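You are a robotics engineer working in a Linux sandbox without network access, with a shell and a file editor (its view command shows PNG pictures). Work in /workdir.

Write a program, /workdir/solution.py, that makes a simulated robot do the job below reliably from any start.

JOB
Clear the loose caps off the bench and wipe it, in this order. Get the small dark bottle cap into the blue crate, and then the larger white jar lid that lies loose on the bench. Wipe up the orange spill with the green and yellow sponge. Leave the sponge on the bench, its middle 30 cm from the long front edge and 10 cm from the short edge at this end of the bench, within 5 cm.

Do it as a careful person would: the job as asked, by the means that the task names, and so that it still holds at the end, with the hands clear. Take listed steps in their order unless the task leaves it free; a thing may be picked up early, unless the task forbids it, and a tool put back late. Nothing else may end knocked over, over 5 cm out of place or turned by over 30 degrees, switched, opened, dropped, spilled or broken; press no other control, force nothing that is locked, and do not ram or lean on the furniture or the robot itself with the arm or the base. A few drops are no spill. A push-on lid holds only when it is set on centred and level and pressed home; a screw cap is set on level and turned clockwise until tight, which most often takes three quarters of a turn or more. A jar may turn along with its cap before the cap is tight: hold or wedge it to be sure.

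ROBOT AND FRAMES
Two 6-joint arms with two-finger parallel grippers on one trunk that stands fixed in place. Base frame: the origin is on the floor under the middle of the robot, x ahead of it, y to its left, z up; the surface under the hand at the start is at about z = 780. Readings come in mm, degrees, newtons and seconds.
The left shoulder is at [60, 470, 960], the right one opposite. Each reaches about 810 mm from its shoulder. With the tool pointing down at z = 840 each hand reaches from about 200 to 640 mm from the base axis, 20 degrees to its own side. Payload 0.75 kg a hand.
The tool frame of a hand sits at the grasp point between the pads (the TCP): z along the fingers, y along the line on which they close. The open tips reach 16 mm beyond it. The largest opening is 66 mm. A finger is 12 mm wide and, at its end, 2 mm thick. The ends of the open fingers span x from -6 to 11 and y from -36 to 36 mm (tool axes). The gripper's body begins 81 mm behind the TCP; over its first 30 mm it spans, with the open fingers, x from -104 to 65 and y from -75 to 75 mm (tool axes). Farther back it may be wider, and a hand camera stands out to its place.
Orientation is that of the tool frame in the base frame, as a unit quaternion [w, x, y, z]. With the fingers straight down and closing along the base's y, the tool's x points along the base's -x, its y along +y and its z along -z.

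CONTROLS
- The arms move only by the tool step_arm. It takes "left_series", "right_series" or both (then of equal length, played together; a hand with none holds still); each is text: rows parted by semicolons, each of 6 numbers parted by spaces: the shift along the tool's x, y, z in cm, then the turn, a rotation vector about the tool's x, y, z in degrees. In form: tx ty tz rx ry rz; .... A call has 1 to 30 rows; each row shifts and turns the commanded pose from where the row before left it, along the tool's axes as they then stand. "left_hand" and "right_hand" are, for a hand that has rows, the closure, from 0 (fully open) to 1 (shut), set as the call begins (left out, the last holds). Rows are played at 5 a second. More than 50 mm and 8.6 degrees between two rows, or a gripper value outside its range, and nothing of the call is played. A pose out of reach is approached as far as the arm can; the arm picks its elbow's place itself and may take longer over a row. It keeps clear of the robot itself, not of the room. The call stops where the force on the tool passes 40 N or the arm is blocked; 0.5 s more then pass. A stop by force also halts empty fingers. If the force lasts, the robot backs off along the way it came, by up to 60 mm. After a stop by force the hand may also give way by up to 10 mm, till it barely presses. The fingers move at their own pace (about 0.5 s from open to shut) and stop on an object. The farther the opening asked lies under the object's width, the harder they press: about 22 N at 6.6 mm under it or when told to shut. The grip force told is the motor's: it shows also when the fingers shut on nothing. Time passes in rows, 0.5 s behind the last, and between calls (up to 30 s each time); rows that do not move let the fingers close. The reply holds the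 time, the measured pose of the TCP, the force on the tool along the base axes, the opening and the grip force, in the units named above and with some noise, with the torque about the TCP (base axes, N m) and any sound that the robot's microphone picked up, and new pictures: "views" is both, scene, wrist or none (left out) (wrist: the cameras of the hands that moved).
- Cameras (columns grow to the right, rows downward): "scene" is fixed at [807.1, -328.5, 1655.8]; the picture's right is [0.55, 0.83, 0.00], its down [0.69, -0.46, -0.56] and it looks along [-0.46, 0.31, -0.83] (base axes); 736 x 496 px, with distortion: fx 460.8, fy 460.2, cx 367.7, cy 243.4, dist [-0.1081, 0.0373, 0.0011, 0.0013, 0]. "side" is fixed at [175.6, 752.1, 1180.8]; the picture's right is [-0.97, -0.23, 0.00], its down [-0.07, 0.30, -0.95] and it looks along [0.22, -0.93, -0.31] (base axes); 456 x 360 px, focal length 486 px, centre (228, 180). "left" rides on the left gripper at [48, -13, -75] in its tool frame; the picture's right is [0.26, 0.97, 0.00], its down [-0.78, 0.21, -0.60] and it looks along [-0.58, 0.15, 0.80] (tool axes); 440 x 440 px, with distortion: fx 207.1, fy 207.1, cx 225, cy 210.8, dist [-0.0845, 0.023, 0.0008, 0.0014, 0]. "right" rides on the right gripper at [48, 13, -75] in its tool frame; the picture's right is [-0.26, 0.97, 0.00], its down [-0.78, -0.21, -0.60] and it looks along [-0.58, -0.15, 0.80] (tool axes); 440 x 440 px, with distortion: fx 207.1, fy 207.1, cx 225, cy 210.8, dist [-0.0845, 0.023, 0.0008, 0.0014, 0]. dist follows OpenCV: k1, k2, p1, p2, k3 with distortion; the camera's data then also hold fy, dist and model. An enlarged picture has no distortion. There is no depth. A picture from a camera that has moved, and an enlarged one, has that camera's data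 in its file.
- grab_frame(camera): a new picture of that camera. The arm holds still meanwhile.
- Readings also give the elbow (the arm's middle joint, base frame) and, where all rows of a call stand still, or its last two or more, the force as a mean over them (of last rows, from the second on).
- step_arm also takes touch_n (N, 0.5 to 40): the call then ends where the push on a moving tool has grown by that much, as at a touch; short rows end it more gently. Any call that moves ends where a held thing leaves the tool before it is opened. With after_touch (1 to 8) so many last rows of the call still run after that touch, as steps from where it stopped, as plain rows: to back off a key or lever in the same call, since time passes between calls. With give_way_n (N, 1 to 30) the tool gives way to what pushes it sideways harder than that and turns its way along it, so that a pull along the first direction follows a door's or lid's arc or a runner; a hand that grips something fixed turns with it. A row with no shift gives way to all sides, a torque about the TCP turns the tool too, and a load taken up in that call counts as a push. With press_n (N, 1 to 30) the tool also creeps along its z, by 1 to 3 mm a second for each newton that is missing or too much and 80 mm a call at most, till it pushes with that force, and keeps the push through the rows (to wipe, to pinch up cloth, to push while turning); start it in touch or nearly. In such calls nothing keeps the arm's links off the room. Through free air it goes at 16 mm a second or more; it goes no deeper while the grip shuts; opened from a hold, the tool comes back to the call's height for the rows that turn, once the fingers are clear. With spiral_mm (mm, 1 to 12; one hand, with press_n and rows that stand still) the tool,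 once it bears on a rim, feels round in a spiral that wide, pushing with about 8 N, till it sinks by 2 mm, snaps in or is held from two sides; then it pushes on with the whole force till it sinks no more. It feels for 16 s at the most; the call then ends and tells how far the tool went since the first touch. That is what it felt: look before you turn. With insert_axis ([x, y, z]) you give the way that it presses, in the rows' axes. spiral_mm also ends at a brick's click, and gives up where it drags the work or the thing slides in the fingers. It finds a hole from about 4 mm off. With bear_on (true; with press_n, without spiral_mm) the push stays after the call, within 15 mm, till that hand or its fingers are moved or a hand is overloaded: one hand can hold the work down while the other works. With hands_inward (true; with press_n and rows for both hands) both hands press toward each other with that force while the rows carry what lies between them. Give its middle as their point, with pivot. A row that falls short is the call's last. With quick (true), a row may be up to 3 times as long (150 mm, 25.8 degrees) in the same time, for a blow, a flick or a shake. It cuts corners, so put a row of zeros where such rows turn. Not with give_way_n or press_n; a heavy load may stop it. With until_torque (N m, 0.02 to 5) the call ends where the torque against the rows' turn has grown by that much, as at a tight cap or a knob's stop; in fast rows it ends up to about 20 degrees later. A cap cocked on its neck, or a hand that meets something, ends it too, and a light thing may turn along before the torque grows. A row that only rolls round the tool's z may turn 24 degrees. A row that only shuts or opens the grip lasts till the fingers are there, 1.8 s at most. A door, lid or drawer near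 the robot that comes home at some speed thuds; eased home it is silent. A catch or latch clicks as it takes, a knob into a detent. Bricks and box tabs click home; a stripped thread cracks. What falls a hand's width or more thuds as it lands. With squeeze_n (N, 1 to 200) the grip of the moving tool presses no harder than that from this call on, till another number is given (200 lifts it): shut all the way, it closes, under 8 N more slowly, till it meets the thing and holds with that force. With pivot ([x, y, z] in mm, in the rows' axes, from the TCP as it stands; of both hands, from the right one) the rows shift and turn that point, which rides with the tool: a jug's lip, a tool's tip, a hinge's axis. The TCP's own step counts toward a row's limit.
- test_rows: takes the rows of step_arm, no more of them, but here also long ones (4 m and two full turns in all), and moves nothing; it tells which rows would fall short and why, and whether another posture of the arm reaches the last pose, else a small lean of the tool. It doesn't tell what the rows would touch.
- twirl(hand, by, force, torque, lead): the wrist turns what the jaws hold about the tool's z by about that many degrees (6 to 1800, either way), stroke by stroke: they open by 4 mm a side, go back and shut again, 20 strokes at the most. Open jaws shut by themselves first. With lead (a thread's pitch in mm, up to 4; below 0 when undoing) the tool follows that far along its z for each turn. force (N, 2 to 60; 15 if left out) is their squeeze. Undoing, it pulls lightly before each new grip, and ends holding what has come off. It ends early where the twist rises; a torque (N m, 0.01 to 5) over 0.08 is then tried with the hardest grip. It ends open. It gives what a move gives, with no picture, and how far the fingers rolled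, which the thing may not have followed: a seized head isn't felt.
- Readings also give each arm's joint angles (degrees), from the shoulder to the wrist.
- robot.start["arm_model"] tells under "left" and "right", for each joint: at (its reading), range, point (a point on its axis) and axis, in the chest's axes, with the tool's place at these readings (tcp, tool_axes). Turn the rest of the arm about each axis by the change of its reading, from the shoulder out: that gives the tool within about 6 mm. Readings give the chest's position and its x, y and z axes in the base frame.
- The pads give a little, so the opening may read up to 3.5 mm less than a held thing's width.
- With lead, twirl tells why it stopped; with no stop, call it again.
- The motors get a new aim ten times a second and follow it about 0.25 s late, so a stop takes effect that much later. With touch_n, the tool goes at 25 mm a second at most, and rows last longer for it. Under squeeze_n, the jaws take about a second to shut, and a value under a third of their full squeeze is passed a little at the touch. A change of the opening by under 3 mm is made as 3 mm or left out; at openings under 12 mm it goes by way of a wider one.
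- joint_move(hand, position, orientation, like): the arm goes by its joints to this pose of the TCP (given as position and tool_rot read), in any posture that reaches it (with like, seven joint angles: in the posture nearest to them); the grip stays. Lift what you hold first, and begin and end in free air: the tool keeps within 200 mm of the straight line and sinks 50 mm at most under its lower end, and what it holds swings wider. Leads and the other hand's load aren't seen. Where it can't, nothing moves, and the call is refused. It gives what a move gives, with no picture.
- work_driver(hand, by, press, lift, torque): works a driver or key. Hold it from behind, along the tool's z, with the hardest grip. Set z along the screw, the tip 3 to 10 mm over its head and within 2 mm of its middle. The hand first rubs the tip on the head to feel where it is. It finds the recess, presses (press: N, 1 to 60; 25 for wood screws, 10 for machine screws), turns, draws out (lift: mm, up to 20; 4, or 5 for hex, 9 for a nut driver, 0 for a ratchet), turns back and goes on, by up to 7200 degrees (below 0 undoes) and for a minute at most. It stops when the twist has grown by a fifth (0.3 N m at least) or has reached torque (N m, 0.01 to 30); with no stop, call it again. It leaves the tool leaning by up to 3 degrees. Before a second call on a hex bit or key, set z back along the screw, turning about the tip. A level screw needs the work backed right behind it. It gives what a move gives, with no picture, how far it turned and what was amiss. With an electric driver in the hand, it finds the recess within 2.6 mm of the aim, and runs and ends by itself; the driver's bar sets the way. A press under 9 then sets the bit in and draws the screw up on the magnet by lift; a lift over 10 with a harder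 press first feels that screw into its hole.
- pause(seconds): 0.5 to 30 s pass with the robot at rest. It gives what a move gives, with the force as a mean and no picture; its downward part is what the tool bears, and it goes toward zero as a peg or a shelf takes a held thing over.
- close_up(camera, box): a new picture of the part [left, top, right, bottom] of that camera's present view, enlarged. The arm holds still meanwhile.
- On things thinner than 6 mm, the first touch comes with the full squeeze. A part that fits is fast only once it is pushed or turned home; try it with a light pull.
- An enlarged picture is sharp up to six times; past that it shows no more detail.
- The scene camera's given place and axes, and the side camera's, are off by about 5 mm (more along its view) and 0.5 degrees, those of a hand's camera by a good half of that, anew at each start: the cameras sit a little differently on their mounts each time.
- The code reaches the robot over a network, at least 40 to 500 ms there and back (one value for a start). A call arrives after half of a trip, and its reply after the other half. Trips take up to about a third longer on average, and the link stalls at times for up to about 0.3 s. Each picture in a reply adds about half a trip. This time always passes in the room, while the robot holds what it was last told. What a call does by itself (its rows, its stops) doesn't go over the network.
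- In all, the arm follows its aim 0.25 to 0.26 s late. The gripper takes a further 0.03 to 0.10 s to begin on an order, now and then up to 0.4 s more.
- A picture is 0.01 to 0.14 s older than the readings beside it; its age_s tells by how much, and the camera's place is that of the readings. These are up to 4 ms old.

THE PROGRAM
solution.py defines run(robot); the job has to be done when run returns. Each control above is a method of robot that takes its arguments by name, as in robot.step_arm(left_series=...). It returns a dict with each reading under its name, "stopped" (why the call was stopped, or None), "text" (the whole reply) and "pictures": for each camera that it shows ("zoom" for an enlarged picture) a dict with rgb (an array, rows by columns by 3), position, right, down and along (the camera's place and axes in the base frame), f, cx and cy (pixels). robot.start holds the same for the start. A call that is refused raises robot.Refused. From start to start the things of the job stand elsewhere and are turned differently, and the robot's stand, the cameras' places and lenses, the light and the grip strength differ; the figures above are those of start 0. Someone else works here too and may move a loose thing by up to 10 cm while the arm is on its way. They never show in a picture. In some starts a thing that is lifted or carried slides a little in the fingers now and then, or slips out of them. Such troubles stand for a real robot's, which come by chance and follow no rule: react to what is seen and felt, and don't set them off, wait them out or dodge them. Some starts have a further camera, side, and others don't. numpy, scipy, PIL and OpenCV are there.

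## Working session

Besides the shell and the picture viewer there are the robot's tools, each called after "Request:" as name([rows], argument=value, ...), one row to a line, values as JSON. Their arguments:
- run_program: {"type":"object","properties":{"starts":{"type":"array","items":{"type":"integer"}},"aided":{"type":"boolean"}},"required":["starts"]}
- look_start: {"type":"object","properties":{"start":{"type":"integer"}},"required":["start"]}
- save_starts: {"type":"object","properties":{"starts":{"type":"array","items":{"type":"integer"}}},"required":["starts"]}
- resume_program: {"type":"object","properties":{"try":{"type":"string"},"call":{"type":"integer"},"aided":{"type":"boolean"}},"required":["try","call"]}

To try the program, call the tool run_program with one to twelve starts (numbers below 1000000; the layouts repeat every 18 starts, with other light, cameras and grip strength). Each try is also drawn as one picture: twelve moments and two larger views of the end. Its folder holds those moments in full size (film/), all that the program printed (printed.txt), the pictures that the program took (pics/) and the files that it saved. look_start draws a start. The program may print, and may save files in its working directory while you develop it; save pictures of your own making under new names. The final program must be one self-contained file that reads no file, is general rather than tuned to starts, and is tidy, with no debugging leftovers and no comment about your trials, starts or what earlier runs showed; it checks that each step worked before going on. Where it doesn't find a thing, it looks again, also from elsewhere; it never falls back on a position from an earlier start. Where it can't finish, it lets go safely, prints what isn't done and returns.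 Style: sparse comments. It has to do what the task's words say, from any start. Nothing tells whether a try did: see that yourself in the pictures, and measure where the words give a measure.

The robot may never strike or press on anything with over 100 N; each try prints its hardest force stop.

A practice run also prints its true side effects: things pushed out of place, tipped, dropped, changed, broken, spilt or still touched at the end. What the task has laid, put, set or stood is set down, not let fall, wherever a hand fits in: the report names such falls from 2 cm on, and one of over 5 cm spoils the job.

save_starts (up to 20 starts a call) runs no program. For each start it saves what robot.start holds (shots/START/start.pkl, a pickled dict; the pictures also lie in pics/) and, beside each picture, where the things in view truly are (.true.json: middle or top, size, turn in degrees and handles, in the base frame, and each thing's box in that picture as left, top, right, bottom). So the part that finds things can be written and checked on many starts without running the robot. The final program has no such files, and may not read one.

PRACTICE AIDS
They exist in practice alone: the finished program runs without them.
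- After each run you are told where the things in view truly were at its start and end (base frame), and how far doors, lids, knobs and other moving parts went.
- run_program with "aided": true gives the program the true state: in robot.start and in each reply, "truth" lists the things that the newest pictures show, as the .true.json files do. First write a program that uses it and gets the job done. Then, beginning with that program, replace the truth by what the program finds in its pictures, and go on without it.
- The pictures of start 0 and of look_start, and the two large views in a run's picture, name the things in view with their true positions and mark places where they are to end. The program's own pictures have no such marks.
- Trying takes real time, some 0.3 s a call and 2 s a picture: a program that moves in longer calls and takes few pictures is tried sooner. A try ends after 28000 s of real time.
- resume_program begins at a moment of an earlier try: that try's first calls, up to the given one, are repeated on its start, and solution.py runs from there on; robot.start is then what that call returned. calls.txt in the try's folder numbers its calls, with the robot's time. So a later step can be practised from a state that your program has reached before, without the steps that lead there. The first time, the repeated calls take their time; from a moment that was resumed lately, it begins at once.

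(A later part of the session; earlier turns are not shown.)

View /tmp/m.png

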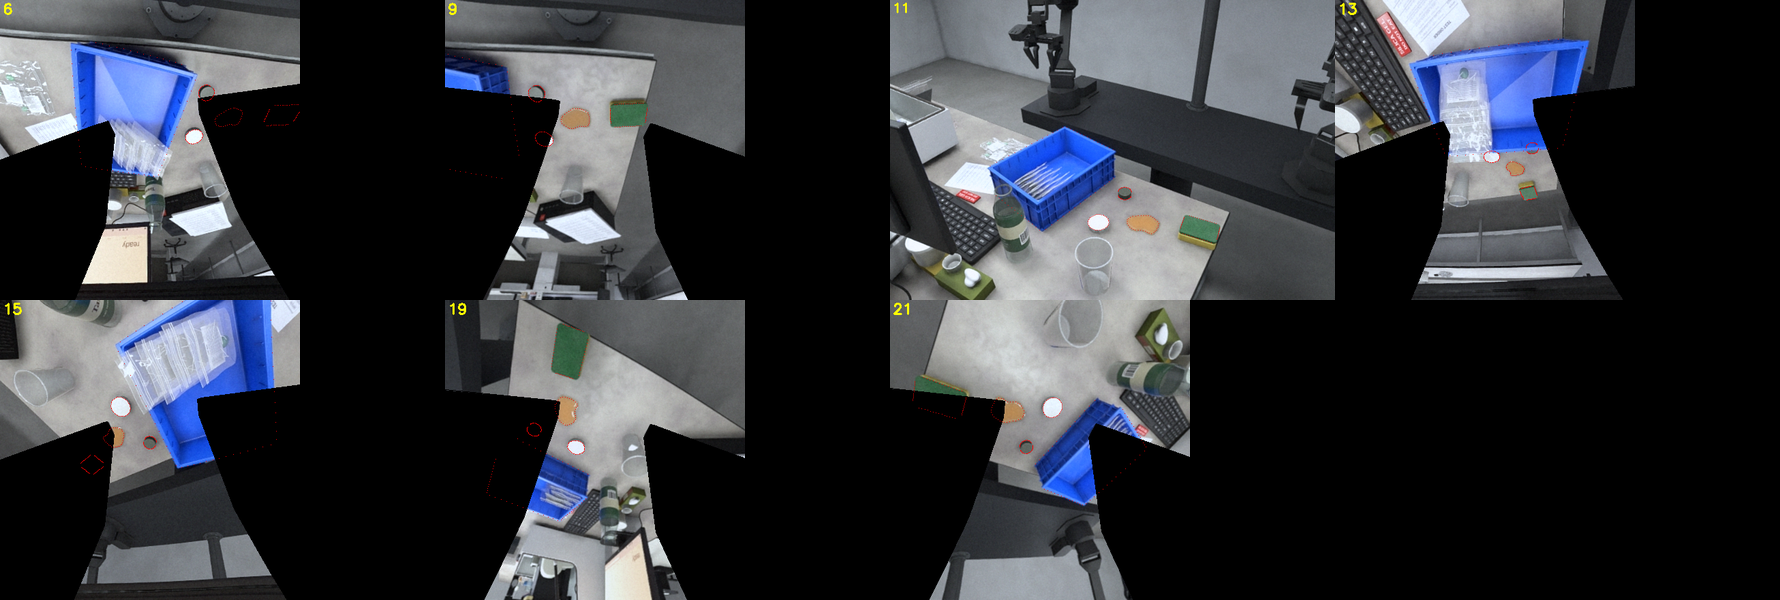

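```bash
cd /workdir && wc -l dev/p*.py solution.py && cat dev/p5_job.py
```

```text
   108 dev/p1_geom.py
   320 dev/p2_see.py
   294 dev/p3_hand.py
   190 dev/p4_plan.py
   422 dev/p5_job.py
  1302 solution.py
  2636 total
from p4_plan import *  # dev


# From the corner of the bench's top. A rail along the front edge stands out beyond the top.
FRONT_RAIL = 10.0
SPONGE_PLACE = np.array([300.0 - FRONT_RAIL, -100.0])
TRIES = 8


class Job:
    def __init__(self, robot):
        self.robot = robot
        self.left, self.right = Hand(robot, "left"), Hand(robot, "right")
        self.busy = self.right
        self.things = {}
        self.corner = None
        self.let_go_at = {}
        self.spilt = self.wet = np.zeros(GRID.shape[:2], bool)

    # Seeing

    def obstacles(self, but=None):
        return [thing for name, thing in self.things.items() if name not in (but, "spill")]

    def landmarks(self):
        return [thing for name, thing in self.things.items() if name in SKIRT and thing.foot == BENCH]

    def inset(self, xy):
        """How far a point lies inside the bench's edges."""
        if not self.corner:
            return np.full(xy.shape[:-1], 99.0)
        return np.min(self.corner.local(xy) * (1, -1), -1)

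    def scene(self):
        return View(self.robot.grab_frame(camera="scene")["pictures"]["scene"])

    def search_area(self, name):
        area = (self.inset(GRID) > (-60 if name == "sponge" else 0)) & (np.abs(GRID[..., 1]) < 420)
        area &= GRID[..., 0] < (800 if name in ("bottle", "glass") else 700)
        for other in self.obstacles(name):
            if other.name not in ("cap", "lid"):
                area &= footprint_distance(other, GRID) > RADIUS.get(name, 10) - 10
        return area

    def survey(self, views, names=("sponge", "bottle", "glass", "cap", "lid")):
        """Look for the named things on the bench, and note those that are new or have moved."""
        changed = False
        for name in names:
            known, area = self.things.get(name), self.search_area(name)
            if name in (self.left.held, self.right.held) or (known and known.foot != BENCH):
                continue
            if name in ("bottle", "glass"):
                finds = [find_upright(views, name, area, known)]
            else:
                finds = [find_small(view, name, area) for view in views]
            finds = [thing for thing in finds if thing]
            if finds and not (known and any(same_place(known, thing) for thing in finds)):
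                self.things[name] = max(finds, key=lambda thing: thing.score)
                changed = True
                log("survey", name, [(t.xy, round(t.yaw), round(t.score, 2)) for t in finds], "was", known and known.xy)  # dev
        return changed

    def survey_crate(self, scene):
        known = self.things.get("crate")
        crate = track_crate(scene, known)
        if crate is not known:
            self.things["crate"] = crate
            log("survey crate", crate.xy, crate.yaw, round(crate.score, 2), "was", known and known.xy)  # dev
        return crate is not known

    def check_nothing_moved(self, hand):
        scene = self.scene()
        crate_moved = self.survey_crate(scene)
        view = hand.look(self.landmarks())
        snap(view, [None] + self.landmarks())  # dev
        if self.survey([scene, view]) or crate_moved:
            raise Trouble("something has been moved")

    def find_spill(self, views):
        area = self.search_area("spill")
        patches = [blob for view in views for blob in blobs(wet_cells(view, area), 300)[:1]]
        if patches:
            self.spilt = self.wet = max(patches, key=np.sum)
            self.things["spill"] = spill_outline(self.wet)

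    def check_dry(self, hand):
        area = ndimage.binary_dilation(self.spilt, iterations=35) & self.search_area("spill")
        pixels = View(self.robot.start["pictures"]["scene"]).project(at(GRID[area], BENCH))
        box = [int(v) for v in np.r_[pixels.min(0) - 12, pixels.max(0) + 12]]
        close_up = View(self.robot.close_up(camera="scene", box=box)["pictures"]["zoom"])
        self.wet = np.zeros_like(self.wet)
        for view in (close_up, hand.look(self.landmarks())):
            for patch in blobs(wet_cells(view, area), 16):
                self.wet |= patch
            log("wet", self.wet.sum() * 4, "of", self.spilt.sum() * 4)  # dev
            snap(view, [])  # dev
        if self.wet.any():
            raise Trouble("some of the spill is left")

    def get_bearings(self):
        views = [self.scene()]
        self.survey_crate(views[0])
        self.survey(views, ("sponge", "cap", "lid"))
        self.find_spill(views)
        views += [hand.look(self.landmarks()) for hand in (self.left, self.right)]
        lookouts = self.lookouts()
        while views[-1]:
            if "crate" not in self.things:
                self.survey_crate(views[-1])
            if "spill" not in self.things:
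                self.find_spill(views)
            small = [self.things[name].xy for name in ("cap", "lid", "spill", "sponge") if name in self.things]
            self.corner = find_corner(views, np.mean(small, 0)) if small else None
            self.survey(views)
            if self.corner and len(self.things) == len(HEIGHT):
                break
            views.append(next(lookouts, None))
        log("corner", self.corner and (self.corner.xy, self.corner.yaw))  # dev
        if not (self.corner and "crate" in self.things and "spill" in self.things):
            raise Trouble("the crate, the spill or the bench's corner can't be seen")

    def lookouts(self):
        """Views of the bench from one place after another."""
        for hand, x, y, yaw in [(self.right, 300, -180, 20), (self.left, 280, 130, -10), (None, 0, 0, 0),
                                (self.right, 420, -310, 90), (self.right, 500, -180, 160),
                                (self.left, 480, 220, -80), (self.left, 500, 100, -160)]:
            if hand:
                self.travel(hand, stances(hand, [(x, y, BENCH + 280)], [yaw], [0])[0])
                yield hand.look(self.landmarks())
            else:
                self.park(self.busy)
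                yield self.scene()

    def locate(self, name):
        """The thing. If its place isn't known, it is searched for, first from where the hand is."""
        if name in self.things:
            return self.things[name]
        crate, spot = self.things["crate"], self.let_go_at.get(name)
        beside = np.inf if spot is None or name == "sponge" else footprint_distance(crate, spot)
        nearby = [self.busy.look(self.landmarks()), self.scene()]
        snap(nearby[0], [])  # dev
        for views in itertools.chain([nearby], ([view] for view in self.lookouts())):
            stowed = beside < 60 and find_stowed(views[0], name, footprint_distance(crate, GRID) < -RADIUS[name])
            if stowed:
                log("stowed", name, stowed.xy, round(stowed.score, 2))  # dev
                self.things[name] = stowed
            self.survey(views, [name])
            if name in self.things:
                return self.things[name]
        if beside > -CRATE_WALL:
            raise Trouble(f"the {name} can't be found")
        print(f"The {name} left the fingers over the crate and is nowhere on the bench, but can't be seen inside.")
        self.things[name] = Thing(name, spot, foot=CRATE_FLOOR)
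        return self.things[name]

    def sight(self, hand, name):
        """The thing as the hand's camera shows it now."""
        view = hand.look(self.landmarks())
        known = self.things[name]
        seen = refine(view, known)
        log("sight", name, seen and (seen.xy - known.xy, round(seen.yaw - known.yaw, 1), round(seen.score, 2)), "err", hand.error, len(hand.mounts))  # dev
        snap(view, [seen] + self.landmarks())  # dev
        there = norm(GRID - known.xy) < (70 if name == "sponge" else 8)
        recognised = seen.score > (0.38 if name == "cap" else 0.72) or find_small(view, name, there)
        if not (recognised and same_place(known, seen)):
            del self.things[name]
            raise Trouble(f"the {name} is not where it was")
        return seen

    # Moving

    def travel(self, hand, goal):
        """Go up, across and down, no higher than it takes to keep clear of everything."""
        self.park(self.right if hand is self.left else self.left)
        self.busy = hand
        self.cross(hand, goal)

    def cross(self, hand, goal):
        start, best = hand.aimed, (-np.inf, None)
        for height in (0, 50, 110, 160, 200, 270):
            top = max(start[2], goal[2], BENCH + height)
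            way = [raised(start, top - start[2]), raised(goal, top - goal[2]), goal]
            poses = hand.trace(way, 12)
            room = clearance(body_points(poses, hand.opening, hand.load), self.obstacles())
            margin = room.min() - min(22, room[0] - 3, room[-1] - 3) - 500 * np.mean(~hand.reaches(poses, -2))
            if margin > best[0]:
                best = margin, way
            if margin >= 0:
                break
        log("travel", hand.side, goal, "via", best[1][0][2], "margin", best[0])  # dev
        hand.move(*best[1], step=18 if hand.held else 28)

    def park(self, hand):
        rest = np.array([250, hand.sign * 390, BENCH + 280, 0, 0, 0.0])
        if norm(hand.pose[:3] - rest[:3]) > 40:
            self.cross(hand, rest)

    def pick(self, hand, name, grasp):
        self.travel(hand, raised(grasp, 170))
        if hand.opening < 64:
            hand.grip(0)
        self.check_nothing_moved(hand)
        hand.move(raised(way_in(hand, name, grasp)[0], 50), step=18, play=0)
        for gap in (16, 7, 4, 3):
            seen = self.sight(hand, name)
            turn = (seen.yaw - grasp[5] + 90) % 180 - 90 if name == "sponge" else 0
            way = way_in(hand, name, np.r_[seen.xy, grasp[2:5], grasp[5] + turn])
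            log("   miss", (hand.pose - way[0])[:3])  # dev
            if gap < 7 and norm(hand.pose[:2] - way[0, :2]) < 2.5:
                break
            hand.ease(raised(way[0], gap))
        del self.things[name]
        grasp = way[-1]
        hand.ease(way[1], step=3)
        if name == "sponge":
            hand.move(*way[2:-1], step=3, play=0)
            seen = self.sponge_between_fingers(hand)
        for _ in range(3):
            hand.ease(grasp, step=3)
            if hand.pose[2] < grasp[2] + 2.5:
                break
        if hand.pose[2] > grasp[2] + 5:
            raise Trouble(f"the fingers don't get down beside the {name}")
        hand.take(seen)
        log("   gripped", hand.opening, hand.pose - grasp, hand.force)  # dev
        hand.move(raised(grasp, 25), step=6)

    @staticmethod
    def sponge_between_fingers(hand):
        view = hand.look()
        fits = [refine(view, Thing("sponge", hand.pose[:2], hand.pose[5], foot=BENCH + z), (9, 5, 2.5)) for z in range(-6, 7, 2)]
        seen = max(fits, key=lambda fit: fit.score)
        log("   between", seen.local(hand.pose), round(seen.yaw - hand.pose[5], 1), [round(f.score, 2) for f in fits])  # dev
        snap(view, [seen])  # dev
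        if seen.score < 0.55 or abs(seen.local(hand.pose)[1]) > 6:
            raise Trouble("a finger has caught on the sponge")
        return Thing("sponge", seen.xy, hand.pose[5])

    def put(self, hand, pose):
        """Lower what the hand holds to that pose, let go of it and draw back."""
        name = hand.held
        pose = raised(pose, -1.5 if name == "sponge" else 3)
        hand.move(raised(pose, 19), step=14, play=0)
        hand.ease(raised(pose, 8))
        hand.ease(pose, step=3)
        if hand.pose[2] > pose[2] + 4:
            hand.ease(pose)
        log("   put", hand.pose - pose, hand.force)  # dev
        if hand.pose[2] > pose[2] + 12:
            raise Trouble(f"something is in the way of the {name}")
        self.let_go_at[name] = hand.pose[:2]
        hand.release()
        if name == "sponge":
            pose = way_out(pose)
            hand.move(pose, step=6, play=SHOULDER_PLAY / 2)
            view = hand.look()
            sponge = find_sponge(view, norm(GRID - pose[:2]) < 140)
            log("   out", sponge and (sponge.local(hand.pose), round(sponge.score, 2)))  # dev
            snap(view, [sponge])  # dev
            if sponge and norm(sponge.xy - hand.pose[:2]) < 42:
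                hand.take(sponge)
                raise Trouble("the sponge clings to the fingers")
        hand.move(raised(pose, 30), step=5)
        hand.move(raised(pose, 90), step=14)

    def back_off(self):
        """After trouble: get the hand up into free air, and note whether it still holds anything."""
        hand = self.busy
        hand.send(np.zeros((4, 6)))
        if hand.held and not hand.holds():
            self.let_go_at[hand.held] = hand.pose[:2]
            hand.held = hand.load = None
        height = BENCH + (40 if hand.held else 120) - hand.pose[2]
        if height > 10:
            hand.move(raised(hand.aimed, height), step=8)
        if not hand.held and hand.opening < 64:
            hand.grip(0)

    def attempt(self, step, *arguments, tries=TRIES):
        for _ in range(tries):
            try:
                step(*arguments)
                return True
            except (Trouble, self.robot.Refused) as trouble:
                print(f"Trouble: {trouble}")
                log("TROUBLE", trouble)  # dev
                with contextlib.suppress(Trouble, self.robot.Refused):
                    self.back_off()
        return False

    # The steps

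    def stowed(self, name):
        return name in self.things and self.things[name].foot == CRATE_FLOOR

    def stow(self, name):
        """Get the cap or the lid into the crate, by way of the left hand if it lies badly for the right."""
        if not self.busy.held:
            self.locate(name)
            if self.stowed(name):
                return
            self.fetch(name)
        if self.left.held:
            self.pass_over()
            self.fetch(name, passed=True)
        pose = plan_stowing(self.right, self.things["crate"], self.obstacles())
        log("   in crate at", self.things["crate"].local(pose))  # dev
        self.travel(self.right, raised(pose, 135))
        self.check_nothing_moved(self.right)
        self.put(self.right, pose)
        self.locate(name)
        if not self.stowed(name):
            raise Trouble(f"the {name} is not in the crate")

    def fetch(self, name, passed=False):
        thing, others = self.locate(name), self.obstacles(name)
        options = [(self.right, range(-32, 9, 4), ENOUGH_ROOM), (self.left, range(-44, 41, 4), LEAST_ROOM),
                   (self.right, range(-44, 41, 4), LEAST_ROOM)]
        for hand, pitches, least in options[::2] if passed else options:
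            grasp, room = plan_grasp(hand, thing, others, pitches)
            log("grasp", name, hand.side, grasp, room)  # dev
            if room >= least:
                return self.pick(hand, name, grasp)
        self.pull_out(self.left, name)
        raise Trouble(f"the {name} lay where no hand could grip it")

    def pull_out(self, hand, name):
        start, end = plan_pull(hand, self.things[name], self.obstacles(name))
        self.travel(hand, raised(start, 170))
        self.check_nothing_moved(hand)
        hand.move(raised(start, 60), step=18, play=0)
        self.sight(hand, name)
        del self.things[name]
        hand.grip(1, SQUEEZE[name])
        hand.ease(raised(start, 16))
        hand.ease(start, step=3)
        hand.move(end, step=6, play=SHOULDER_PLAY / 2)
        hand.move(raised(end, 60), step=8)

    def pass_over(self):
        """Have the left hand set its load down where the right hand has room to take it."""
        hand, name, others = self.left, self.left.held, self.obstacles()
        free = (ndimage.distance_transform_edt(~self.wet) * CELL > RADIUS[name] + 16) & (self.inset(GRID) > RADIUS[name] + 25)
        free &= (norm(GRID - self.right.shoulder[:2]) < LONGEST_REACH + 50) & (norm(GRID - hand.shoulder[:2]) < LONGEST_REACH + 110)
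        for other in others:
            free &= footprint_distance(other, GRID) > RADIUS[name] + 15
        spots = GRID[::7, ::7][free[::7, ::7]]
        if not len(spots):
            raise Trouble(f"there is no place to pass the {name} over")
        room = np.array([plan_grasp(self.right, Thing(name, spot), others, range(-20, 9, 4))[1] for spot in spots])
        cost = 0.02 * norm(spots - hand.pose[:2]) - np.clip(room, -99, 24) - 0.05 * np.minimum(self.inset(spots), 90)
        pitches = np.clip(pitch_of(hand.took) + np.array([-8, 0, 8]), -44, 40)
        pose = plan_setting(hand, spots, BENCH, range(0, 360, 15), pitches, others, cost)
        self.travel(hand, raised(pose, 25))
        self.put(hand, pose)

    def sponge_goal(self):
        return self.corner.xy + SPONGE_PLACE @ self.corner.axes

    def sponge_in_place(self):
        return "sponge" in self.things and bool(self.corner) and norm(self.things["sponge"].xy - self.sponge_goal()) < 28

    def wipe(self):
        """Wipe until the bench is dry, and leave the sponge in its place."""
        hand = self.left
        if not hand.held:
            sponge = self.locate("sponge")
            if self.wet.any() or not self.sponge_in_place():
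                grasp, room = plan_grasp(hand, sponge, self.obstacles("sponge"))
                log("grasp sponge", grasp, room)  # dev
                if room < LEAST_ROOM:
                    raise Trouble("the hand can't get at the sponge")
                self.pick(hand, "sponge", grasp)
        if hand.held:
            if self.wet.any():
                self.scrub(hand)
            shifts = np.vstack([[0, 0], circle(8, 8)[0], circle(16, 8)[0]])
            pose = plan_setting(hand, self.sponge_goal() + shifts, BENCH, range(0, 360, 10),
                                pitch_of(hand.took) + np.arange(-24, 25, 3), self.obstacles(), 0.3 * norm(shifts))
            self.travel(hand, raised(pose, 25))
            self.check_dry(hand)
            self.put(hand, pose)
            self.locate("sponge")
        self.park(self.busy)
        self.check_dry(hand)
        log("sponge off", self.things["sponge"].xy - self.sponge_goal())  # dev
        if not self.sponge_in_place():
            raise Trouble("the sponge is not in its place")

    def scrub(self, hand):
        strokes = plan_strokes(hand, GRID[self.wet], self.obstacles())
        self.travel(hand, raised(strokes[0], 32))
        self.things.pop("spill", None)
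        hand.ease(raised(strokes[0], 16))
        hand.ease(strokes[0])
        for way in (strokes[1:], strokes[-2::-1]):
            hand.move(*way, step=10, play=SHOULDER_PLAY / 2)
        hand.move(raised(strokes[0], 32), step=6)

    def set_back(self, hand):
        self.travel(hand, raised(hand.took, 25))
        self.put(hand, hand.took)

    def finish(self):
        if self.busy.held:
            self.attempt(lambda: self.busy.held and self.set_back(self.busy), tries=3)
        self.attempt(self.park, self.busy, tries=3)
        done = {"put the cap into the crate": self.stowed("cap"),
                "put the lid into the crate": self.stowed("lid"),
                "wipe up the spill": self.spilt.any() and not self.wet.any(),
                "leave the sponge in its place": self.sponge_in_place()}
        left_over = [words for words in done if not done[words]]
        print("Not done: " + "; ".join(left_over) if left_over else "Done.")


def run(robot):
    job = Job(robot)
    if job.attempt(job.get_bearings, tries=2) and job.attempt(job.stow, "cap") and job.attempt(job.stow, "lid"):
        job.attempt(job.wipe)
    job.finish()
```

```bash
cd /workdir && cat dev/p4_plan.py dev/exp6.py bexp.py build.py
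```

```text
from p3_hand import *  # dev


GRIP_HEIGHT = {"cap": 8.0, "lid": 8.0, "sponge": 11.5}
WIPE_HEIGHT = 7.0
# In the crate's axes: where the gripper has the most room. The cap leaves this spot to the lid.
LID_SPOT = np.array([-92.0, 0.0])
ENOUGH_ROOM = 14.0
LEAST_ROOM = 2.0


def box_points(low, high, spacing=12):
    """Points on the lower face and the upright edges of a box in the tool's axes."""
    steps = [np.linspace(a, b, int((b - a) / spacing) + 2) for a, b in zip(low, high)]
    points = np.stack(np.meshgrid(*steps), -1).reshape(-1, 3)
    return points[np.sum((points == low) | (points == high), 1) >= 2]


GRIPPER = np.vstack([box_points((-18, -75, -100), (26, 75, -74)),
                     box_points((-110, -22, -140), (-30, 22, -97)),
                     box_points((42, -22, -95), (68, 22, -68)),
                     box_points((-30, -30, -230), (30, 30, -100), 25)])


def body_points(poses, opening, load=None):
    """Where the gripper and its load are at each pose."""
    parts = [GRIPPER] + ([] if load is None else [load])
    for side in (-1, 1):
        tip, knuckle, _ = finger_corners(opening, side)
        parts.append(np.linspace(tip, knuckle, 5).reshape(-1, 3))
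    return poses[:, None, :3] + (np.vstack(parts) - PAD) @ attitude(poses).transpose(0, 2, 1)


def block_distance(beside, above):
    return np.hypot(np.maximum(beside, 0), np.maximum(above, 0)) + np.minimum(np.maximum(beside, above), 0)


def rectangle_distance(local, size):
    return block_distance(*np.moveaxis(np.abs(local) - np.asarray(size) / 2, -1, 0))


def footprint_distance(thing, xy):
    local = thing.local(xy)
    return rectangle_distance(local, SIZE[thing.name]) if thing.name in SIZE else norm(local) - RADIUS[thing.name]


def clearance(points, things):
    """The least distance of each set of points from the things."""
    least = np.full(points.shape[:-1], 99.0)
    for thing in things:
        beside, height = footprint_distance(thing, points), points[..., 2] - thing.foot
        if thing.name == "crate":
            beside = np.abs(beside + CRATE_WALL / 2) - CRATE_WALL / 2
            local = thing.local(points)
            bags = block_distance(rectangle_distance(local - (82, 12), (128, 228)), height - 135)
            slope = 0.67 * height - 0.74 * (local[..., 1] + 110)
            least = np.minimum(least, np.maximum(bags, slope))
        elif thing.name == "bottle":
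            beside = beside + np.clip(height - 185, 0, 40) * 0.3
        margin = {"bottle": 8, "glass": 8, "cap": -6, "lid": -6}.get(thing.name, 0)
        least = np.minimum(least, block_distance(beside, height - HEIGHT[thing.name]) - margin)
    return least.min(-1)


def stances(hand, places, yaws, pitches, rolls=(0,)):
    """Poses at each place, with each yaw, pitch (about the line on which the fingers close) and roll."""
    place, yaw, pitch, roll = (v.ravel() for v in np.meshgrid(np.arange(len(places)), yaws, pitches, rolls))
    place = np.asarray(places)[place]
    return np.c_[place, pitch[:, None] * heading(yaw + 90) + roll[:, None] * heading(yaw), hand.unwound(yaw, place)]


def pitch_of(poses):
    return np.sum(poses[..., 3:5] * heading(poses[..., 5] + 90), -1)


def room_at(poses, things, opening, load=None):
    return np.concatenate([clearance(body_points(poses[k:k + 500], opening, load), things)
                           for k in range(0, len(poses), 500)])


def choose(hand, poses, passes, things, opening, cost):
    """The pose that has ample room at the least cost, and that room. Each pose has others to pass through."""
    roll = np.sum(poses[:, 3:5] * heading(poses[:, 5]), 1)
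    cost = cost + np.abs(roll) + 0.01 * np.abs(poses[:, 5] - hand.pose[5])
    usable = hand.reaches(poses, 3) & hand.reaches(hand.leaned(raised(poses, 170)))
    for others in passes:
        usable &= hand.reaches(others, 3)
    if not usable.any():
        return None, -np.inf
    poses, cost = poses[usable], cost[usable]
    room = room_at(poses, things, opening, hand.load)
    for others in passes:
        room = np.minimum(room, room_at(others[usable], things, opening))
    best = np.argmax(np.minimum(room, ENOUGH_ROOM) + 0.4 * np.minimum(room, 26) - cost)
    return poses[best], room[best]


def plan_grasp(hand, thing, things, pitches=range(-44, 41, 4)):
    place = at(thing.xy, thing.foot + GRIP_HEIGHT[thing.name])
    if thing.name == "sponge":
        poses = stances(hand, [place], thing.yaw + np.array([0, 180]), pitches, range(-12, 13, 3))
        passes = way_in(hand, thing.name, poses)[[1, -1]]
    else:
        poses, passes = stances(hand, [place], range(0, 360, 10), pitches), []
    liked = -8 if hand.side == "right" else 0
    return choose(hand, poses, passes, things, WIDE_OPEN, 0.2 * np.abs(pitch_of(poses) - liked))


def plan_pull(hand, thing, things):
    """The poses between which shut fingertips on top of a thing draw it toward the shoulder."""
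    outward = unit(thing.xy - hand.shoulder[:2])
    place = at(thing.xy - outward * RADIUS[thing.name] / 4, BENCH + HEIGHT[thing.name])
    yaw = np.degrees(np.arctan2(outward[1], outward[0]))
    poses = stances(hand, [place], yaw + np.arange(-30, 31, 10), range(-56, 1, 4))
    pull = np.r_[-70 * outward, np.zeros(4)]
    pose, room = choose(hand, poses, [poses + pull], things, 0, 0.2 * np.abs(pitch_of(poses)))
    log("pull", pose, room)  # dev
    if room < LEAST_ROOM:
        raise Trouble(f"no hand can get at the {thing.name}")
    return pose, pose + pull


def way_in(hand, name, grasp):
    """Poses that lead the open fingers from just above the thing to the grasp."""
    above = HEIGHT[name] - GRIP_HEIGHT[name] + 5
    if name != "sponge":
        return np.array([raised(grasp, above * share) for share in (1, 0.5, 0)])
    # The sponge is as wide as the open hand and tips over if a fingertip catches its edge. So the hand
    # rolls, lowers one finger beside it and keeps nudging it along while the other finger comes down.
    along, across = heading(grasp[..., 5]), heading(grasp[..., 5] + 90)
    side = np.copysign(1, np.sum(across * (grasp[..., :2] - hand.shoulder[:2]), -1, keepdims=True))
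    tip, poses = (WIDE_OPEN / 2, 5), []
    for nudge, depth, roll in [(-9, 0, 16), (-9, 7, 16), (9, 7, 16), (12, 6, 8), (15, 6, 0), (16, above, 0)]:
        aside, up = rot(UP * roll)[:2, :2] @ tip - tip + (nudge, above - depth)
        poses.append(grasp + np.concatenate([at(side * aside * across, up), at(side * roll * along, 0)], -1))
    return np.array(poses)


def way_out(poses):
    """The sponge clings to open fingers that rise, so they first slide off its end to here."""
    return np.concatenate([at(poses[..., :2] - 72 * heading(poses[..., 5]), BENCH + 9), poses[..., 3:]], -1)


def plan_setting(hand, spots, foot, yaws, pitches, things, cost=0.0):
    """The best pose for setting the held thing down at one of the spots, each of which has its cost."""
    poses = stances(hand, at(spots, foot), yaws, pitches)
    spot = np.argmin(norm(poses[:, None, :2] - spots), 1)
    underside = (hand.load - PAD) @ attitude(poses).transpose(0, 2, 1)
    poses[:, :3] -= at(underside.max(1) + underside.min(1), 2 * underside[..., 2].min(1)) / 2
    tilt = np.abs(pitch_of(poses) - pitch_of(hand.took))
    cost = np.broadcast_to(cost, len(spots))[spot] + 0.1 * tilt + 0.01 * tilt ** 2
    passes = [way_out(poses)] if hand.held == "sponge" else []
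    pose, room = choose(hand, poses, passes, things, hand.loose_opening, cost)
    log("setting", pose, room, pose is not None and (float(pitch_of(pose).round()), float(pitch_of(hand.took).round())))  # dev
    if room < LEAST_ROOM:
        raise Trouble(f"there is no room to set the {hand.held} down")
    return pose


def plan_stowing(hand, crate, things):
    spots = np.array([(s, t) for s in range(-104, -15, 8) for t in range(-60, 31, 15)], float)
    if hand.held == "cap":
        spots = spots[norm(spots - LID_SPOT) > RADIUS["cap"] + RADIUS["lid"] + 8]
    return plan_setting(hand, spots @ crate.axes + crate.xy, CRATE_FLOOR,
                        crate.yaw + np.arange(135, 391, 15), range(-24, 7, 6), things)


def plan_strokes(hand, wet, things):
    """Poses that lead the held sponge to and fro over the wet places, lane by lane."""
    best = (-np.inf, None)
    for overrun, yaw in itertools.product((22, 0, -20), range(0, 360, 15)):
        axes = heading(yaw + np.array([0, 90]))
        low, high = (wet @ axes.T).min(0), (wet @ axes.T).max(0)
        middle, half = (low + high) / 2, (high - low) / 2
        span = max(half[1] - 10, 6)
        lanes = np.linspace(-span, span, int(span / 14) + 2)
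        ends = np.array([-1, 1]) * max(half[0] + overrun, 20 + overrun / 2)
        corners = np.array([(end * (-1) ** k, lane) for k, lane in enumerate(lanes) for end in ends])
        level = stances(hand, at((corners + middle) @ axes, BENCH + WIPE_HEIGHT), [yaw], [pitch_of(hand.took)])
        poses = hand.leaned(level)
        if hand.reaches(poses).all() and np.ptp(poses[:, 5]) < 1:
            room = clearance(body_points(poses, hand.opening, hand.load), things).min()
            tilt = norm(poses[:, 3:5] - level[:, 3:5]).max()
            merit = min(room, 22) + 0.3 * overrun - 0.5 * tilt - 0.02 * abs(poses[0, 5] - hand.pose[5])
            if room > LEAST_ROOM and merit > best[0]:
                best = merit, level
    log("strokes", best[0], best[1] is not None and (len(best[1]), best[1][0], best[1][-1]))  # dev
    if best[1] is None:
        raise Trouble("there is no room to wipe")
    return best[1]

_full = run
def run(robot):
    job = Job(robot); job.get_bearings(); hand = job.left
    for v in job.lookouts(): snap(v, [None] + job.landmarks()); job.survey([v])
    job.attempt(job.stow, 'cap')
    lid = job.things['lid']; push = np.array([62., -52])
    end, _ = plan_pull(hand, Thing('lid', lid.xy + push), job.obstacles('lid')); start = end - np.r_[push, 0, 0, 0, 0]
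    job.travel(hand, raised(start, 60)); job.sight(hand, 'lid'); hand.grip(1, 12); hand.ease(raised(start, 16)); hand.ease(start, step=3)
    hand.move(end, step=6, play=0); hand.move(raised(end, 90), step=8); hand.grip(0); job.park(hand)
    log('INJECT pushed')
    if job.attempt(job.stow, 'lid'): job.attempt(job.wipe)
    job.finish()
import sys,subprocess
subprocess.run(['python','build.py'])
s=open('solution.py').read();k=s.index('import pickle, traceback')
open('solution.py','w').write(s[:k]+open(sys.argv[1]).read()+'\n'+s[k:])
import sys,re
dev=len(sys.argv)<2
out=''
for p in('p1_geom','p2_see','p3_hand','p4_plan','p5_job'):
    for l in open(f'dev/{p}.py'):
        if re.match(r'from p\d',l):continue
        if l.rstrip().endswith('# dev') and not dev:continue
        out+=l
if dev:out+=open('dev/hook.py').read()
open('solution.py','w').write(out);compile(out,'solution.py','exec');print(len(out.split('\n')),'lines')
```

```bash
cd /workdir && cat dev/p3_hand.py dev/p1_geom.py
```

```text
from p2_see import *  # dev


# A pose is x, y, z of the point PAD between the fingertips, the lean about x and y, and the yaw.
PAD = np.array([3.0, 0.0, 11.0])
WIDE_OPEN = 66.0
SQUEEZE = {"cap": 14, "lid": 14, "sponge": 12}
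LONGEST_REACH = 584.0
# Friction holds the shoulder back by about this many degrees when it changes from sinking to rising.
SHOULDER_PLAY = 2.6
# Per finger, the one nearer to the hand camera first: x of its edges at z = -30, 16, 16, -30.
FINGER_EDGES = [(-5.8, -1.9, 8.4, 25.0), (-11.3, -1.9, 8.4, 22.7)]
GUESSES = np.random.default_rng(0).normal(size=(1500, 7))


class Trouble(Exception):
    """A step went wrong."""


def attitude(poses):
    return rot(at(poses[..., 3:5], 0)) @ rot(poses[..., 5:] * UP) @ DOWN


def raised(pose, height):
    return pose + np.array([0, 0, height, 0, 0, 0])


def softened(misses):
    return np.sign(misses) * np.sqrt(np.log1p(misses ** 2))


def finger_corners(opening, side):
    levels = [(16, -3, 9, 3), (-45, -22, 30, 23), (-75, -14, 22, 24)]
    return np.array([[[x, side * (opening / 2 + y), z] for x in (back, front) for y in (0, thick)]
                     for z, back, front, thick in levels])


class Hand:
    """One arm. It keeps an estimate of how its true pose differs from its readings."""

    def __init__(self, robot, side):
        self.robot, self.side = robot, side
        self.sign = 1 if side == "left" else -1
        model = robot.start["arm_model"][side]
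        joints = np.array(model["point"])
        self.shoulder = joints[1] + robot.start["chest position"]
        self.links = norm(np.diff([joints[1], joints[3], joints[5], model["tcp"]], axis=0))
        # Shift (mm), turn about the base's axes and roll about the tool's (degrees).
        self.error = np.zeros(7)
        self.doubt = np.diag(np.square([11.0, 11, 5, 2.5, 2.5, 1, 3.5]))
        self.mounts = []
        self.held = self.load = self.took = None
        self.read(robot.start)
        self.aim = self.command = self.tcp, self.axes
        self.trim, self.lead = np.zeros(3), 0.0
        self.last_look = self.pose

    def read(self, reply):
        self.tcp = np.array(reply[f"{self.side}_position"])
        self.axes = Rotation.from_quat(np.roll(reply[f"{self.side}_tool_rot"], -1)).as_matrix()
        self.opening = reply[f"{self.side}_opening"]
        self.force = np.array(reply[f"{self.side}_contact_force"])  # dev

    @staticmethod
    def corrected(tcp, axes, error):
        return tcp + error[..., :3], rot(error[..., 3:6]) @ axes @ rot(error[..., 6:] * UP)

    def as_pose(self, tcp, axes):
        tcp, axes = self.corrected(tcp, axes, self.error)
        lean = unit(np.cross(-UP, axes[:, 2])) * np.degrees(np.arccos(np.clip(-axes[2, 2], -1, 1)))
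        yaw = self.unwound(rotvec(rot(-lean) @ axes @ DOWN)[2], tcp)
        return np.r_[tcp + axes @ PAD, lean[:2], yaw]

    def as_read(self, poses):
        axes = attitude(poses)
        tcp = poses[..., :3] - axes @ PAD - self.error[:3]
        return tcp, rot(-self.error[3:6]) @ axes @ rot(-self.error[6] * UP)

    @property
    def pose(self):
        return self.as_pose(self.tcp, self.axes)

    @property
    def aimed(self):
        return self.as_pose(*self.aim)

    def unwound(self, yaw, place):
        """The same yaw, within half a turn of the wrist's middle."""
        x, y = np.moveaxis(place[..., :2] - self.shoulder[:2], -1, 0)
        middle = np.degrees(np.arctan2(y, x))
        return middle + (yaw - middle + 180) % 360 - 180

    def wrist(self, poses):
        tcp, axes = self.as_read(poses)
        return tcp - self.links[2] * axes[..., 2] - self.shoulder, axes

    def upper_arm_slope(self, wrist):
        (upper, fore, _), span = self.links, norm(wrist)
        fold = np.clip((upper ** 2 + span ** 2 - fore ** 2) / (2 * upper * span), -1, 1)
        return np.arcsin(wrist[..., 2] / span) + np.arccos(fold)

    def reaches(self, poses, spare=0.0):
        wrist, axes = self.wrist(poses)
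        span, slope = norm(wrist), self.upper_arm_slope(wrist)[..., None]
        forearm = unit(wrist - self.links[0] * (np.cos(slope) * unit(at(wrist, 0)) + np.sin(slope) * UP))
        hinge = unit(np.cross(forearm, axes[..., 2]))

        def angle(a, b):
            return np.degrees(np.arccos(np.clip(np.sum(a * b, -1), -1, 1)))

        bend = angle(forearm, axes[..., 2])
        return ((span < LONGEST_REACH + 1 - spare) & (bend > 15 + spare) & (bend < 122 - spare)
                & (angle(hinge, axes[..., 1]) < 170 - 2 * spare))

    def leaned(self, poses):
        """The poses, leaning outward as far as it takes to reach them."""
        poses = np.array(poses, float)
        for _ in range(6):
            wrist, _ = self.wrist(poses)
            short = np.clip(norm(wrist) - LONGEST_REACH, 0, 30)[..., None]
            poses[..., 3:5] += np.cross(unit(at(wrist, 0)), UP)[..., :2] * np.degrees(short / self.links[2])
        return poses

    def trace(self, waypoints, step):
        """Poses a row apart from the present aim through the waypoints, easing in and out of each."""
        poses, start = [], self.aimed
        for end in waypoints:
            change = end - start
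            rows = max(norm(change[:3]) / step, norm(change[3:5]) / 3 + abs(change[5]) / 6.5)
            t = np.linspace(0, 1, int(1.25 * rows) + 2)[1:, None]
            poses.extend(start + change * (t - 0.25 * np.sin(2 * np.pi * t) / (2 * np.pi)))
            start = end
        return self.leaned(poses)

    def send(self, rows, closure=None, **options):
        options[f"{self.side}_series"] = ";".join(" ".join(f"{v:.4f}" for v in row) for row in rows)
        if closure is not None:
            options[f"{self.side}_hand"] = closure
        reply = self.robot.step_arm(**options)
        self.read(reply)
        tcp, axes = self.command
        for row in rows:
            tcp, axes = tcp + axes @ row[:3] * 10, axes @ rot(row[3:])
        fault = reply["stopped"] or ("out of reach" in reply["text"] and "a pose was out of reach")
        self.command = (self.tcp, self.axes) if fault else (tcp, axes)
        if not fault and (norm(tcp - self.tcp) > 45 or norm(rotvec(axes.T @ self.axes)) > 8):
            fault = "the hand is held back"
        if fault:
            self.aim, self.trim, self.lead = (self.tcp, self.axes), np.zeros(3), 0.0
        return reply, fault

    def move(self, *waypoints, step=25.0, play=SHOULDER_PLAY):
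        poses = self.trace(waypoints, step)
        if not self.reaches(poses[-1], -2):
            raise Trouble(f"the {self.side} hand can't reach there")
        wrists, _ = self.wrist(np.vstack([self.aimed, poses]))
        rises = np.degrees(np.diff(self.upper_arm_slope(wrists)))
        rows, (tcp, axes) = [], self.command
        for pose, wrist, rise in zip(poses, wrists, rises):
            self.aim = self.as_read(pose)
            self.lead = np.clip(self.lead + 5 * rise, 0, play)
            ahead = rot(self.lead * unit(np.cross(wrist, UP)))
            shift = self.shoulder + ahead @ (self.aim[0] + self.trim - self.shoulder) - tcp
            turn = rotvec(axes.T @ ahead @ self.aim[1])
            parts = int(max(norm(shift) / 47, norm(turn) / 8.3)) + 1
            rows += [np.r_[shift @ axes @ rot(turn * k / parts) / 10, turn] / parts for k in range(parts)]
            tcp, axes = tcp + shift, axes @ rot(turn)
        for first in range(0, len(rows), 30):
            _, fault = self.send(rows[first:first + 30])
            if fault:
                raise Trouble(fault)
            self.check_hold()
        log("      moved", self.side, len(rows), self.pose, "off", (self.pose - self.aimed)[:5], "lead", float(self.lead), "F", self.force, self.opening)  # dev

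    def ease(self, pose, step=6.0):
        """A short move downward that also makes up for what the last one fell short by."""
        if self.lead < 0.5:
            self.trim = np.clip(self.trim + self.aim[0] - self.tcp + (self.aim[1] - self.axes) @ PAD, -12, 12)
        self.move(pose, step=step, play=0)

    def grip(self, closure, force=200):
        for _ in range(3):
            if not self.send(np.zeros((7, 6)), closure, squeeze_n=force)[1]:
                break

    def take(self, thing):
        self.grip(1, SQUEEZE[thing.name])
        self.held, self.took = thing.name, self.pose
        along, rim = heading(self.took[5]), thing.shape[0][::3] @ thing.axes
        middle = self.took[:2] + along * (along @ (thing.xy - self.took[:2]))
        underside = at(middle + np.vstack([rim, rim[::3] / 3]), thing.foot)
        self.load = (underside - self.took[:3]) @ attitude(self.took) + PAD
        self.check_hold()

    @property
    def loose_opening(self):
        return WIDE_OPEN if self.held == "sponge" else min(WIDE_OPEN, self.opening + 14)

    def release(self):
        self.grip(1 - self.loose_opening / WIDE_OPEN)
        self.held = self.load = None

    def holds(self):
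        low, high = (12, 60) if self.held == "sponge" else 2 * RADIUS[self.held] + np.array([-12, 4])
        return low < self.opening < high

    def check_hold(self):
        if self.held and not self.holds():
            raise Trouble(f"the {self.held} is not in the fingers")

    def look(self, things=()):
        """The hand camera's view, placed by the things that it shows."""
        reply, _ = self.send(np.zeros((1, 6)), views="wrist")
        view = View(reply["pictures"][self.side])
        view.eye, view.axes = (view.eye - self.tcp) @ self.axes, self.axes.T @ view.axes
        if self.opening > 62:
            self.measure_mount(view)
        if self.mounts:
            view.eye = view.eye + np.median(self.mounts, 0)
        self.blank_fingers(view)
        self.register(view, things)
        return view

    def measure_mount(self, view):
        """Find from the fingers' outlines how the camera sits on the hand."""
        points, tangents = [], []
        for edges, side in zip(FINGER_EDGES, (-self.sign, self.sign)):
            corners = np.c_[edges, np.full(4, side * self.opening / 2), [-30, 16, 16, -30]]
            for a, b, part in zip(corners, corners[1:], [(0.25, 0.93, 10), (0.3, 0.7, 3), (0.07, 0.75, 10)]):
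                points += [a + t * (b - a) for t in np.linspace(*part)]
                tangents += [side * unit(b - a)] * part[2]
        points, tangents = np.array(points), np.array(tangents)
        shifts = GUESSES[:, :3] * 5
        pixels, normals = view.project(points - shifts[:, None]), edge_normals(view, points, tangents)
        darkness = [sample(view.cue("finger"), pixels + d * normals) for d in (-3, 3)]
        shift = shifts[np.argmax(np.clip(np.nan_to_num(darkness[0] - darkness[1]), -0.15, 0.15).sum(1))]
        for reach in (5, 3):
            pixels, normals, found = find_edges(view, "finger", points - shift, tangents, reach)
            fit = least_squares(lambda x: np.r_[np.sum((view.project(points - x) - pixels) * normals, 1)[found], x / 8],
                                shift, loss="cauchy")
            shift = fit.x
        if np.sum(np.abs(fit.fun[:-3]) < 1) > 0.55 * len(points):
            self.mounts.append(shift)

    def blank_fingers(self, view):
        hidden = np.zeros(view.image.shape[:2], np.uint8)
        for side in (-1, 1):
            tip, knuckle, root = finger_corners(self.opening, side)
            for a, b in ((tip, knuckle), (knuckle, root)):
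                pixels = view.project(np.linspace(a, b, 6).reshape(-1, 3))
                cv2.fillConvexPoly(hidden, cv2.convexHull(pixels.round().astype(np.int32)), 1)
        view.image[hidden > 0] = np.nan

    def register(self, view, things):
        """Update the pose error so that the things' outlines fit the view, and put the view there."""
        change, self.last_look = np.abs(self.pose - self.last_look), self.pose
        far = min(1.0, norm(change[:3]) / 200 + norm(change[3:5]) / 20 + change[5] / 120)
        self.doubt = self.doubt + np.diag(np.square(np.array([3, 3, 2.5, 0.9, 0.9, 0.3, 0.8]) * (0.25 + far)))
        spread, prior = np.linalg.cholesky(self.doubt), self.error
        x = np.zeros(7)

        def in_tool(points, x):
            tcp, axes = self.corrected(self.tcp, self.axes, prior + x @ spread.T)
            return (points - tcp[..., None, :]) @ axes

        eye = self.tcp + prior[:3] + self.axes @ view.eye
        outlines = [(thing.name, *thing.outline(eye)) for thing in things]
        for width, gap in ((1.2, 10), (0.4, 4)) if outlines else ():
            tries = x + width * GUESSES
            score = -0.1 * np.sum(tries ** 2, 1)
            for name, points, tangents in outlines:
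                inside, outside = (sample(view.cue(name), view.project(in_tool((points + d * np.cross(UP, tangents))[::2], tries)))
                                   for d in (-gap, gap))
                score += np.clip(np.nan_to_num(inside - outside), -0.3, 0.3).sum(1)
            x = tries[np.argmax(score)]
        passes = [(7, outlines), (4, outlines)] if outlines else []
        large = [(name, points, tangents) for name, points, tangents in outlines
                 if name == "sponge" and norm(points.mean(0) - eye) < 200]
        if large:
            passes.insert(0, (28, large))
        for reach, used in passes:
            seen = []
            for name, points, tangents in used:
                local = in_tool(points, x)
                pixels, normals, found = find_edges(view, name, local, in_tool(points + tangents, x) - local, reach)
                slack = max(1, reach / 7) * np.hypot(0.7, 0.6 * view.focal[0] / norm(local - view.eye))
                seen.append((points[found], pixels[found], (normals / slack[:, None])[found]))
            points, pixels, normals = map(np.vstack, zip(*seen))
            fit = least_squares(lambda x: np.r_[0.5 * softened(np.sum((view.project(in_tool(points, x)) - pixels) * normals, 1)), x], x)
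            x = fit.x
            self.doubt = spread @ np.linalg.inv(fit.jac.T @ fit.jac) @ spread.T
        self.error = prior + spread @ x
        tcp, axes = self.corrected(self.tcp, self.axes, self.error)
        view.eye, view.axes = tcp + axes @ view.eye, axes @ view.axes
"""Put the cap and the lid into the crate, wipe up the spill and lay the sponge in its place."""
import contextlib
import itertools

import cv2
import numpy as np
from scipy import ndimage
from scipy.optimize import least_squares
from scipy.spatial.transform import Rotation

BENCH = 780.0
UP = np.array([0.0, 0.0, 1.0])
DOWN = np.diag([-1.0, 1.0, -1.0])

# The plan view of the bench: rows run along x, columns along y.
CELL = 2.0
ORIGIN = np.array([170.0, -520.0])
GRID = ORIGIN + CELL * np.stack(np.meshgrid(np.arange(330), np.arange(490), indexing="ij"), -1)
AHEAD = (np.abs(GRID[..., 0] - 460) < 220) & (np.abs(GRID[..., 1]) < 260)


def norm(v):
    return np.linalg.norm(v, axis=-1)


def unit(v):
    return v / np.maximum(norm(v), 1e-9)[..., None]


def rot(vector):
    return Rotation.from_rotvec(vector, degrees=True).as_matrix()


def rotvec(matrix):
    return Rotation.from_matrix(matrix).as_rotvec(degrees=True)


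def heading(degrees):
    a = np.radians(degrees)
    return np.stack([np.cos(a), np.sin(a)], -1)


def at(xy, z):
    xy = np.asarray(xy, float)[..., :2]
    return np.concatenate([xy, np.broadcast_to(z, xy.shape[:-1])[..., None]], -1)


class View:
    """A picture, in units of the bench's colour, with its camera."""

    def __init__(self, picture):
        self.eye = np.array(picture["position"], float)
        axes = np.array([picture[k] for k in ("right", "down", "along")], float).T
        self.axes = Rotation.from_matrix(axes).as_matrix()
        self.focal = np.array([picture["f"], picture.get("fy", picture["f"])], float)
        self.centre = np.array([picture["cx"], picture["cy"]], float) - 0.5
        self.dist = np.array(picture.get("dist", np.zeros(5)), float)
        rgb = np.asarray(picture["rgb"], np.float32)
        self.image = rgb / bench_colour(sample(rgb, self.project(at(GRID, BENCH)))[AHEAD])

    def distort(self, q):
        k1, k2, p1, p2, k3 = self.dist[:5]
        x, y = q[..., 0], q[..., 1]
        r2 = x * x + y * y
        gain = 1 + r2 * (k1 + r2 * (k2 + r2 * k3))
        return np.stack([x * gain + 2 * p1 * x * y + p2 * (r2 + 2 * x * x),
                         y * gain + p1 * (r2 + 2 * y * y) + 2 * p2 * x * y], -1)

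    def project(self, points):
        q = (points - self.eye) @ self.axes
        flat = np.clip(q[..., :2] / np.maximum(q[..., 2:], 1e-3), -3, 3)
        return self.distort(flat) * self.focal + self.centre

    def cue(self, name):
        return cv2.GaussianBlur(cue(self.image, name), (5, 5), 0.8)

    def plan(self, z):
        """The picture as seen from above, true for what lies at height z; NaN outside it."""
        return sample(self.image, self.project(at(GRID, z)))


def sample(image, pixels):
    pixels = pixels.astype(np.float32)
    return cv2.remap(image, pixels[..., 0], pixels[..., 1], cv2.INTER_LINEAR,
                     borderMode=cv2.BORDER_CONSTANT, borderValue=(np.nan,) * 4)


def bench_colour(pixels):
    plain = pixels[pixels.max(1) < 1.45 * pixels.min(1)]
    if len(plain) < 50:
        return np.float32(160)
    return np.median(plain[plain[:, 1] >= 0.65 * np.percentile(plain[:, 1], 90)], 0)


def cue(image, name):
    """How much each pixel of a balanced picture looks like the named thing."""
    r, g, b = np.moveaxis(image, -1, 0)
    if name == "crate":
        return b - r
    if name == "sponge":
        return 2.5 * (g - r)
    if name == "spill":
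        return r - b
    if name == "cap":
        return 3 * (g - r) - g
    if name == "finger":
        return -g
    return (r + g + b) / 3
```

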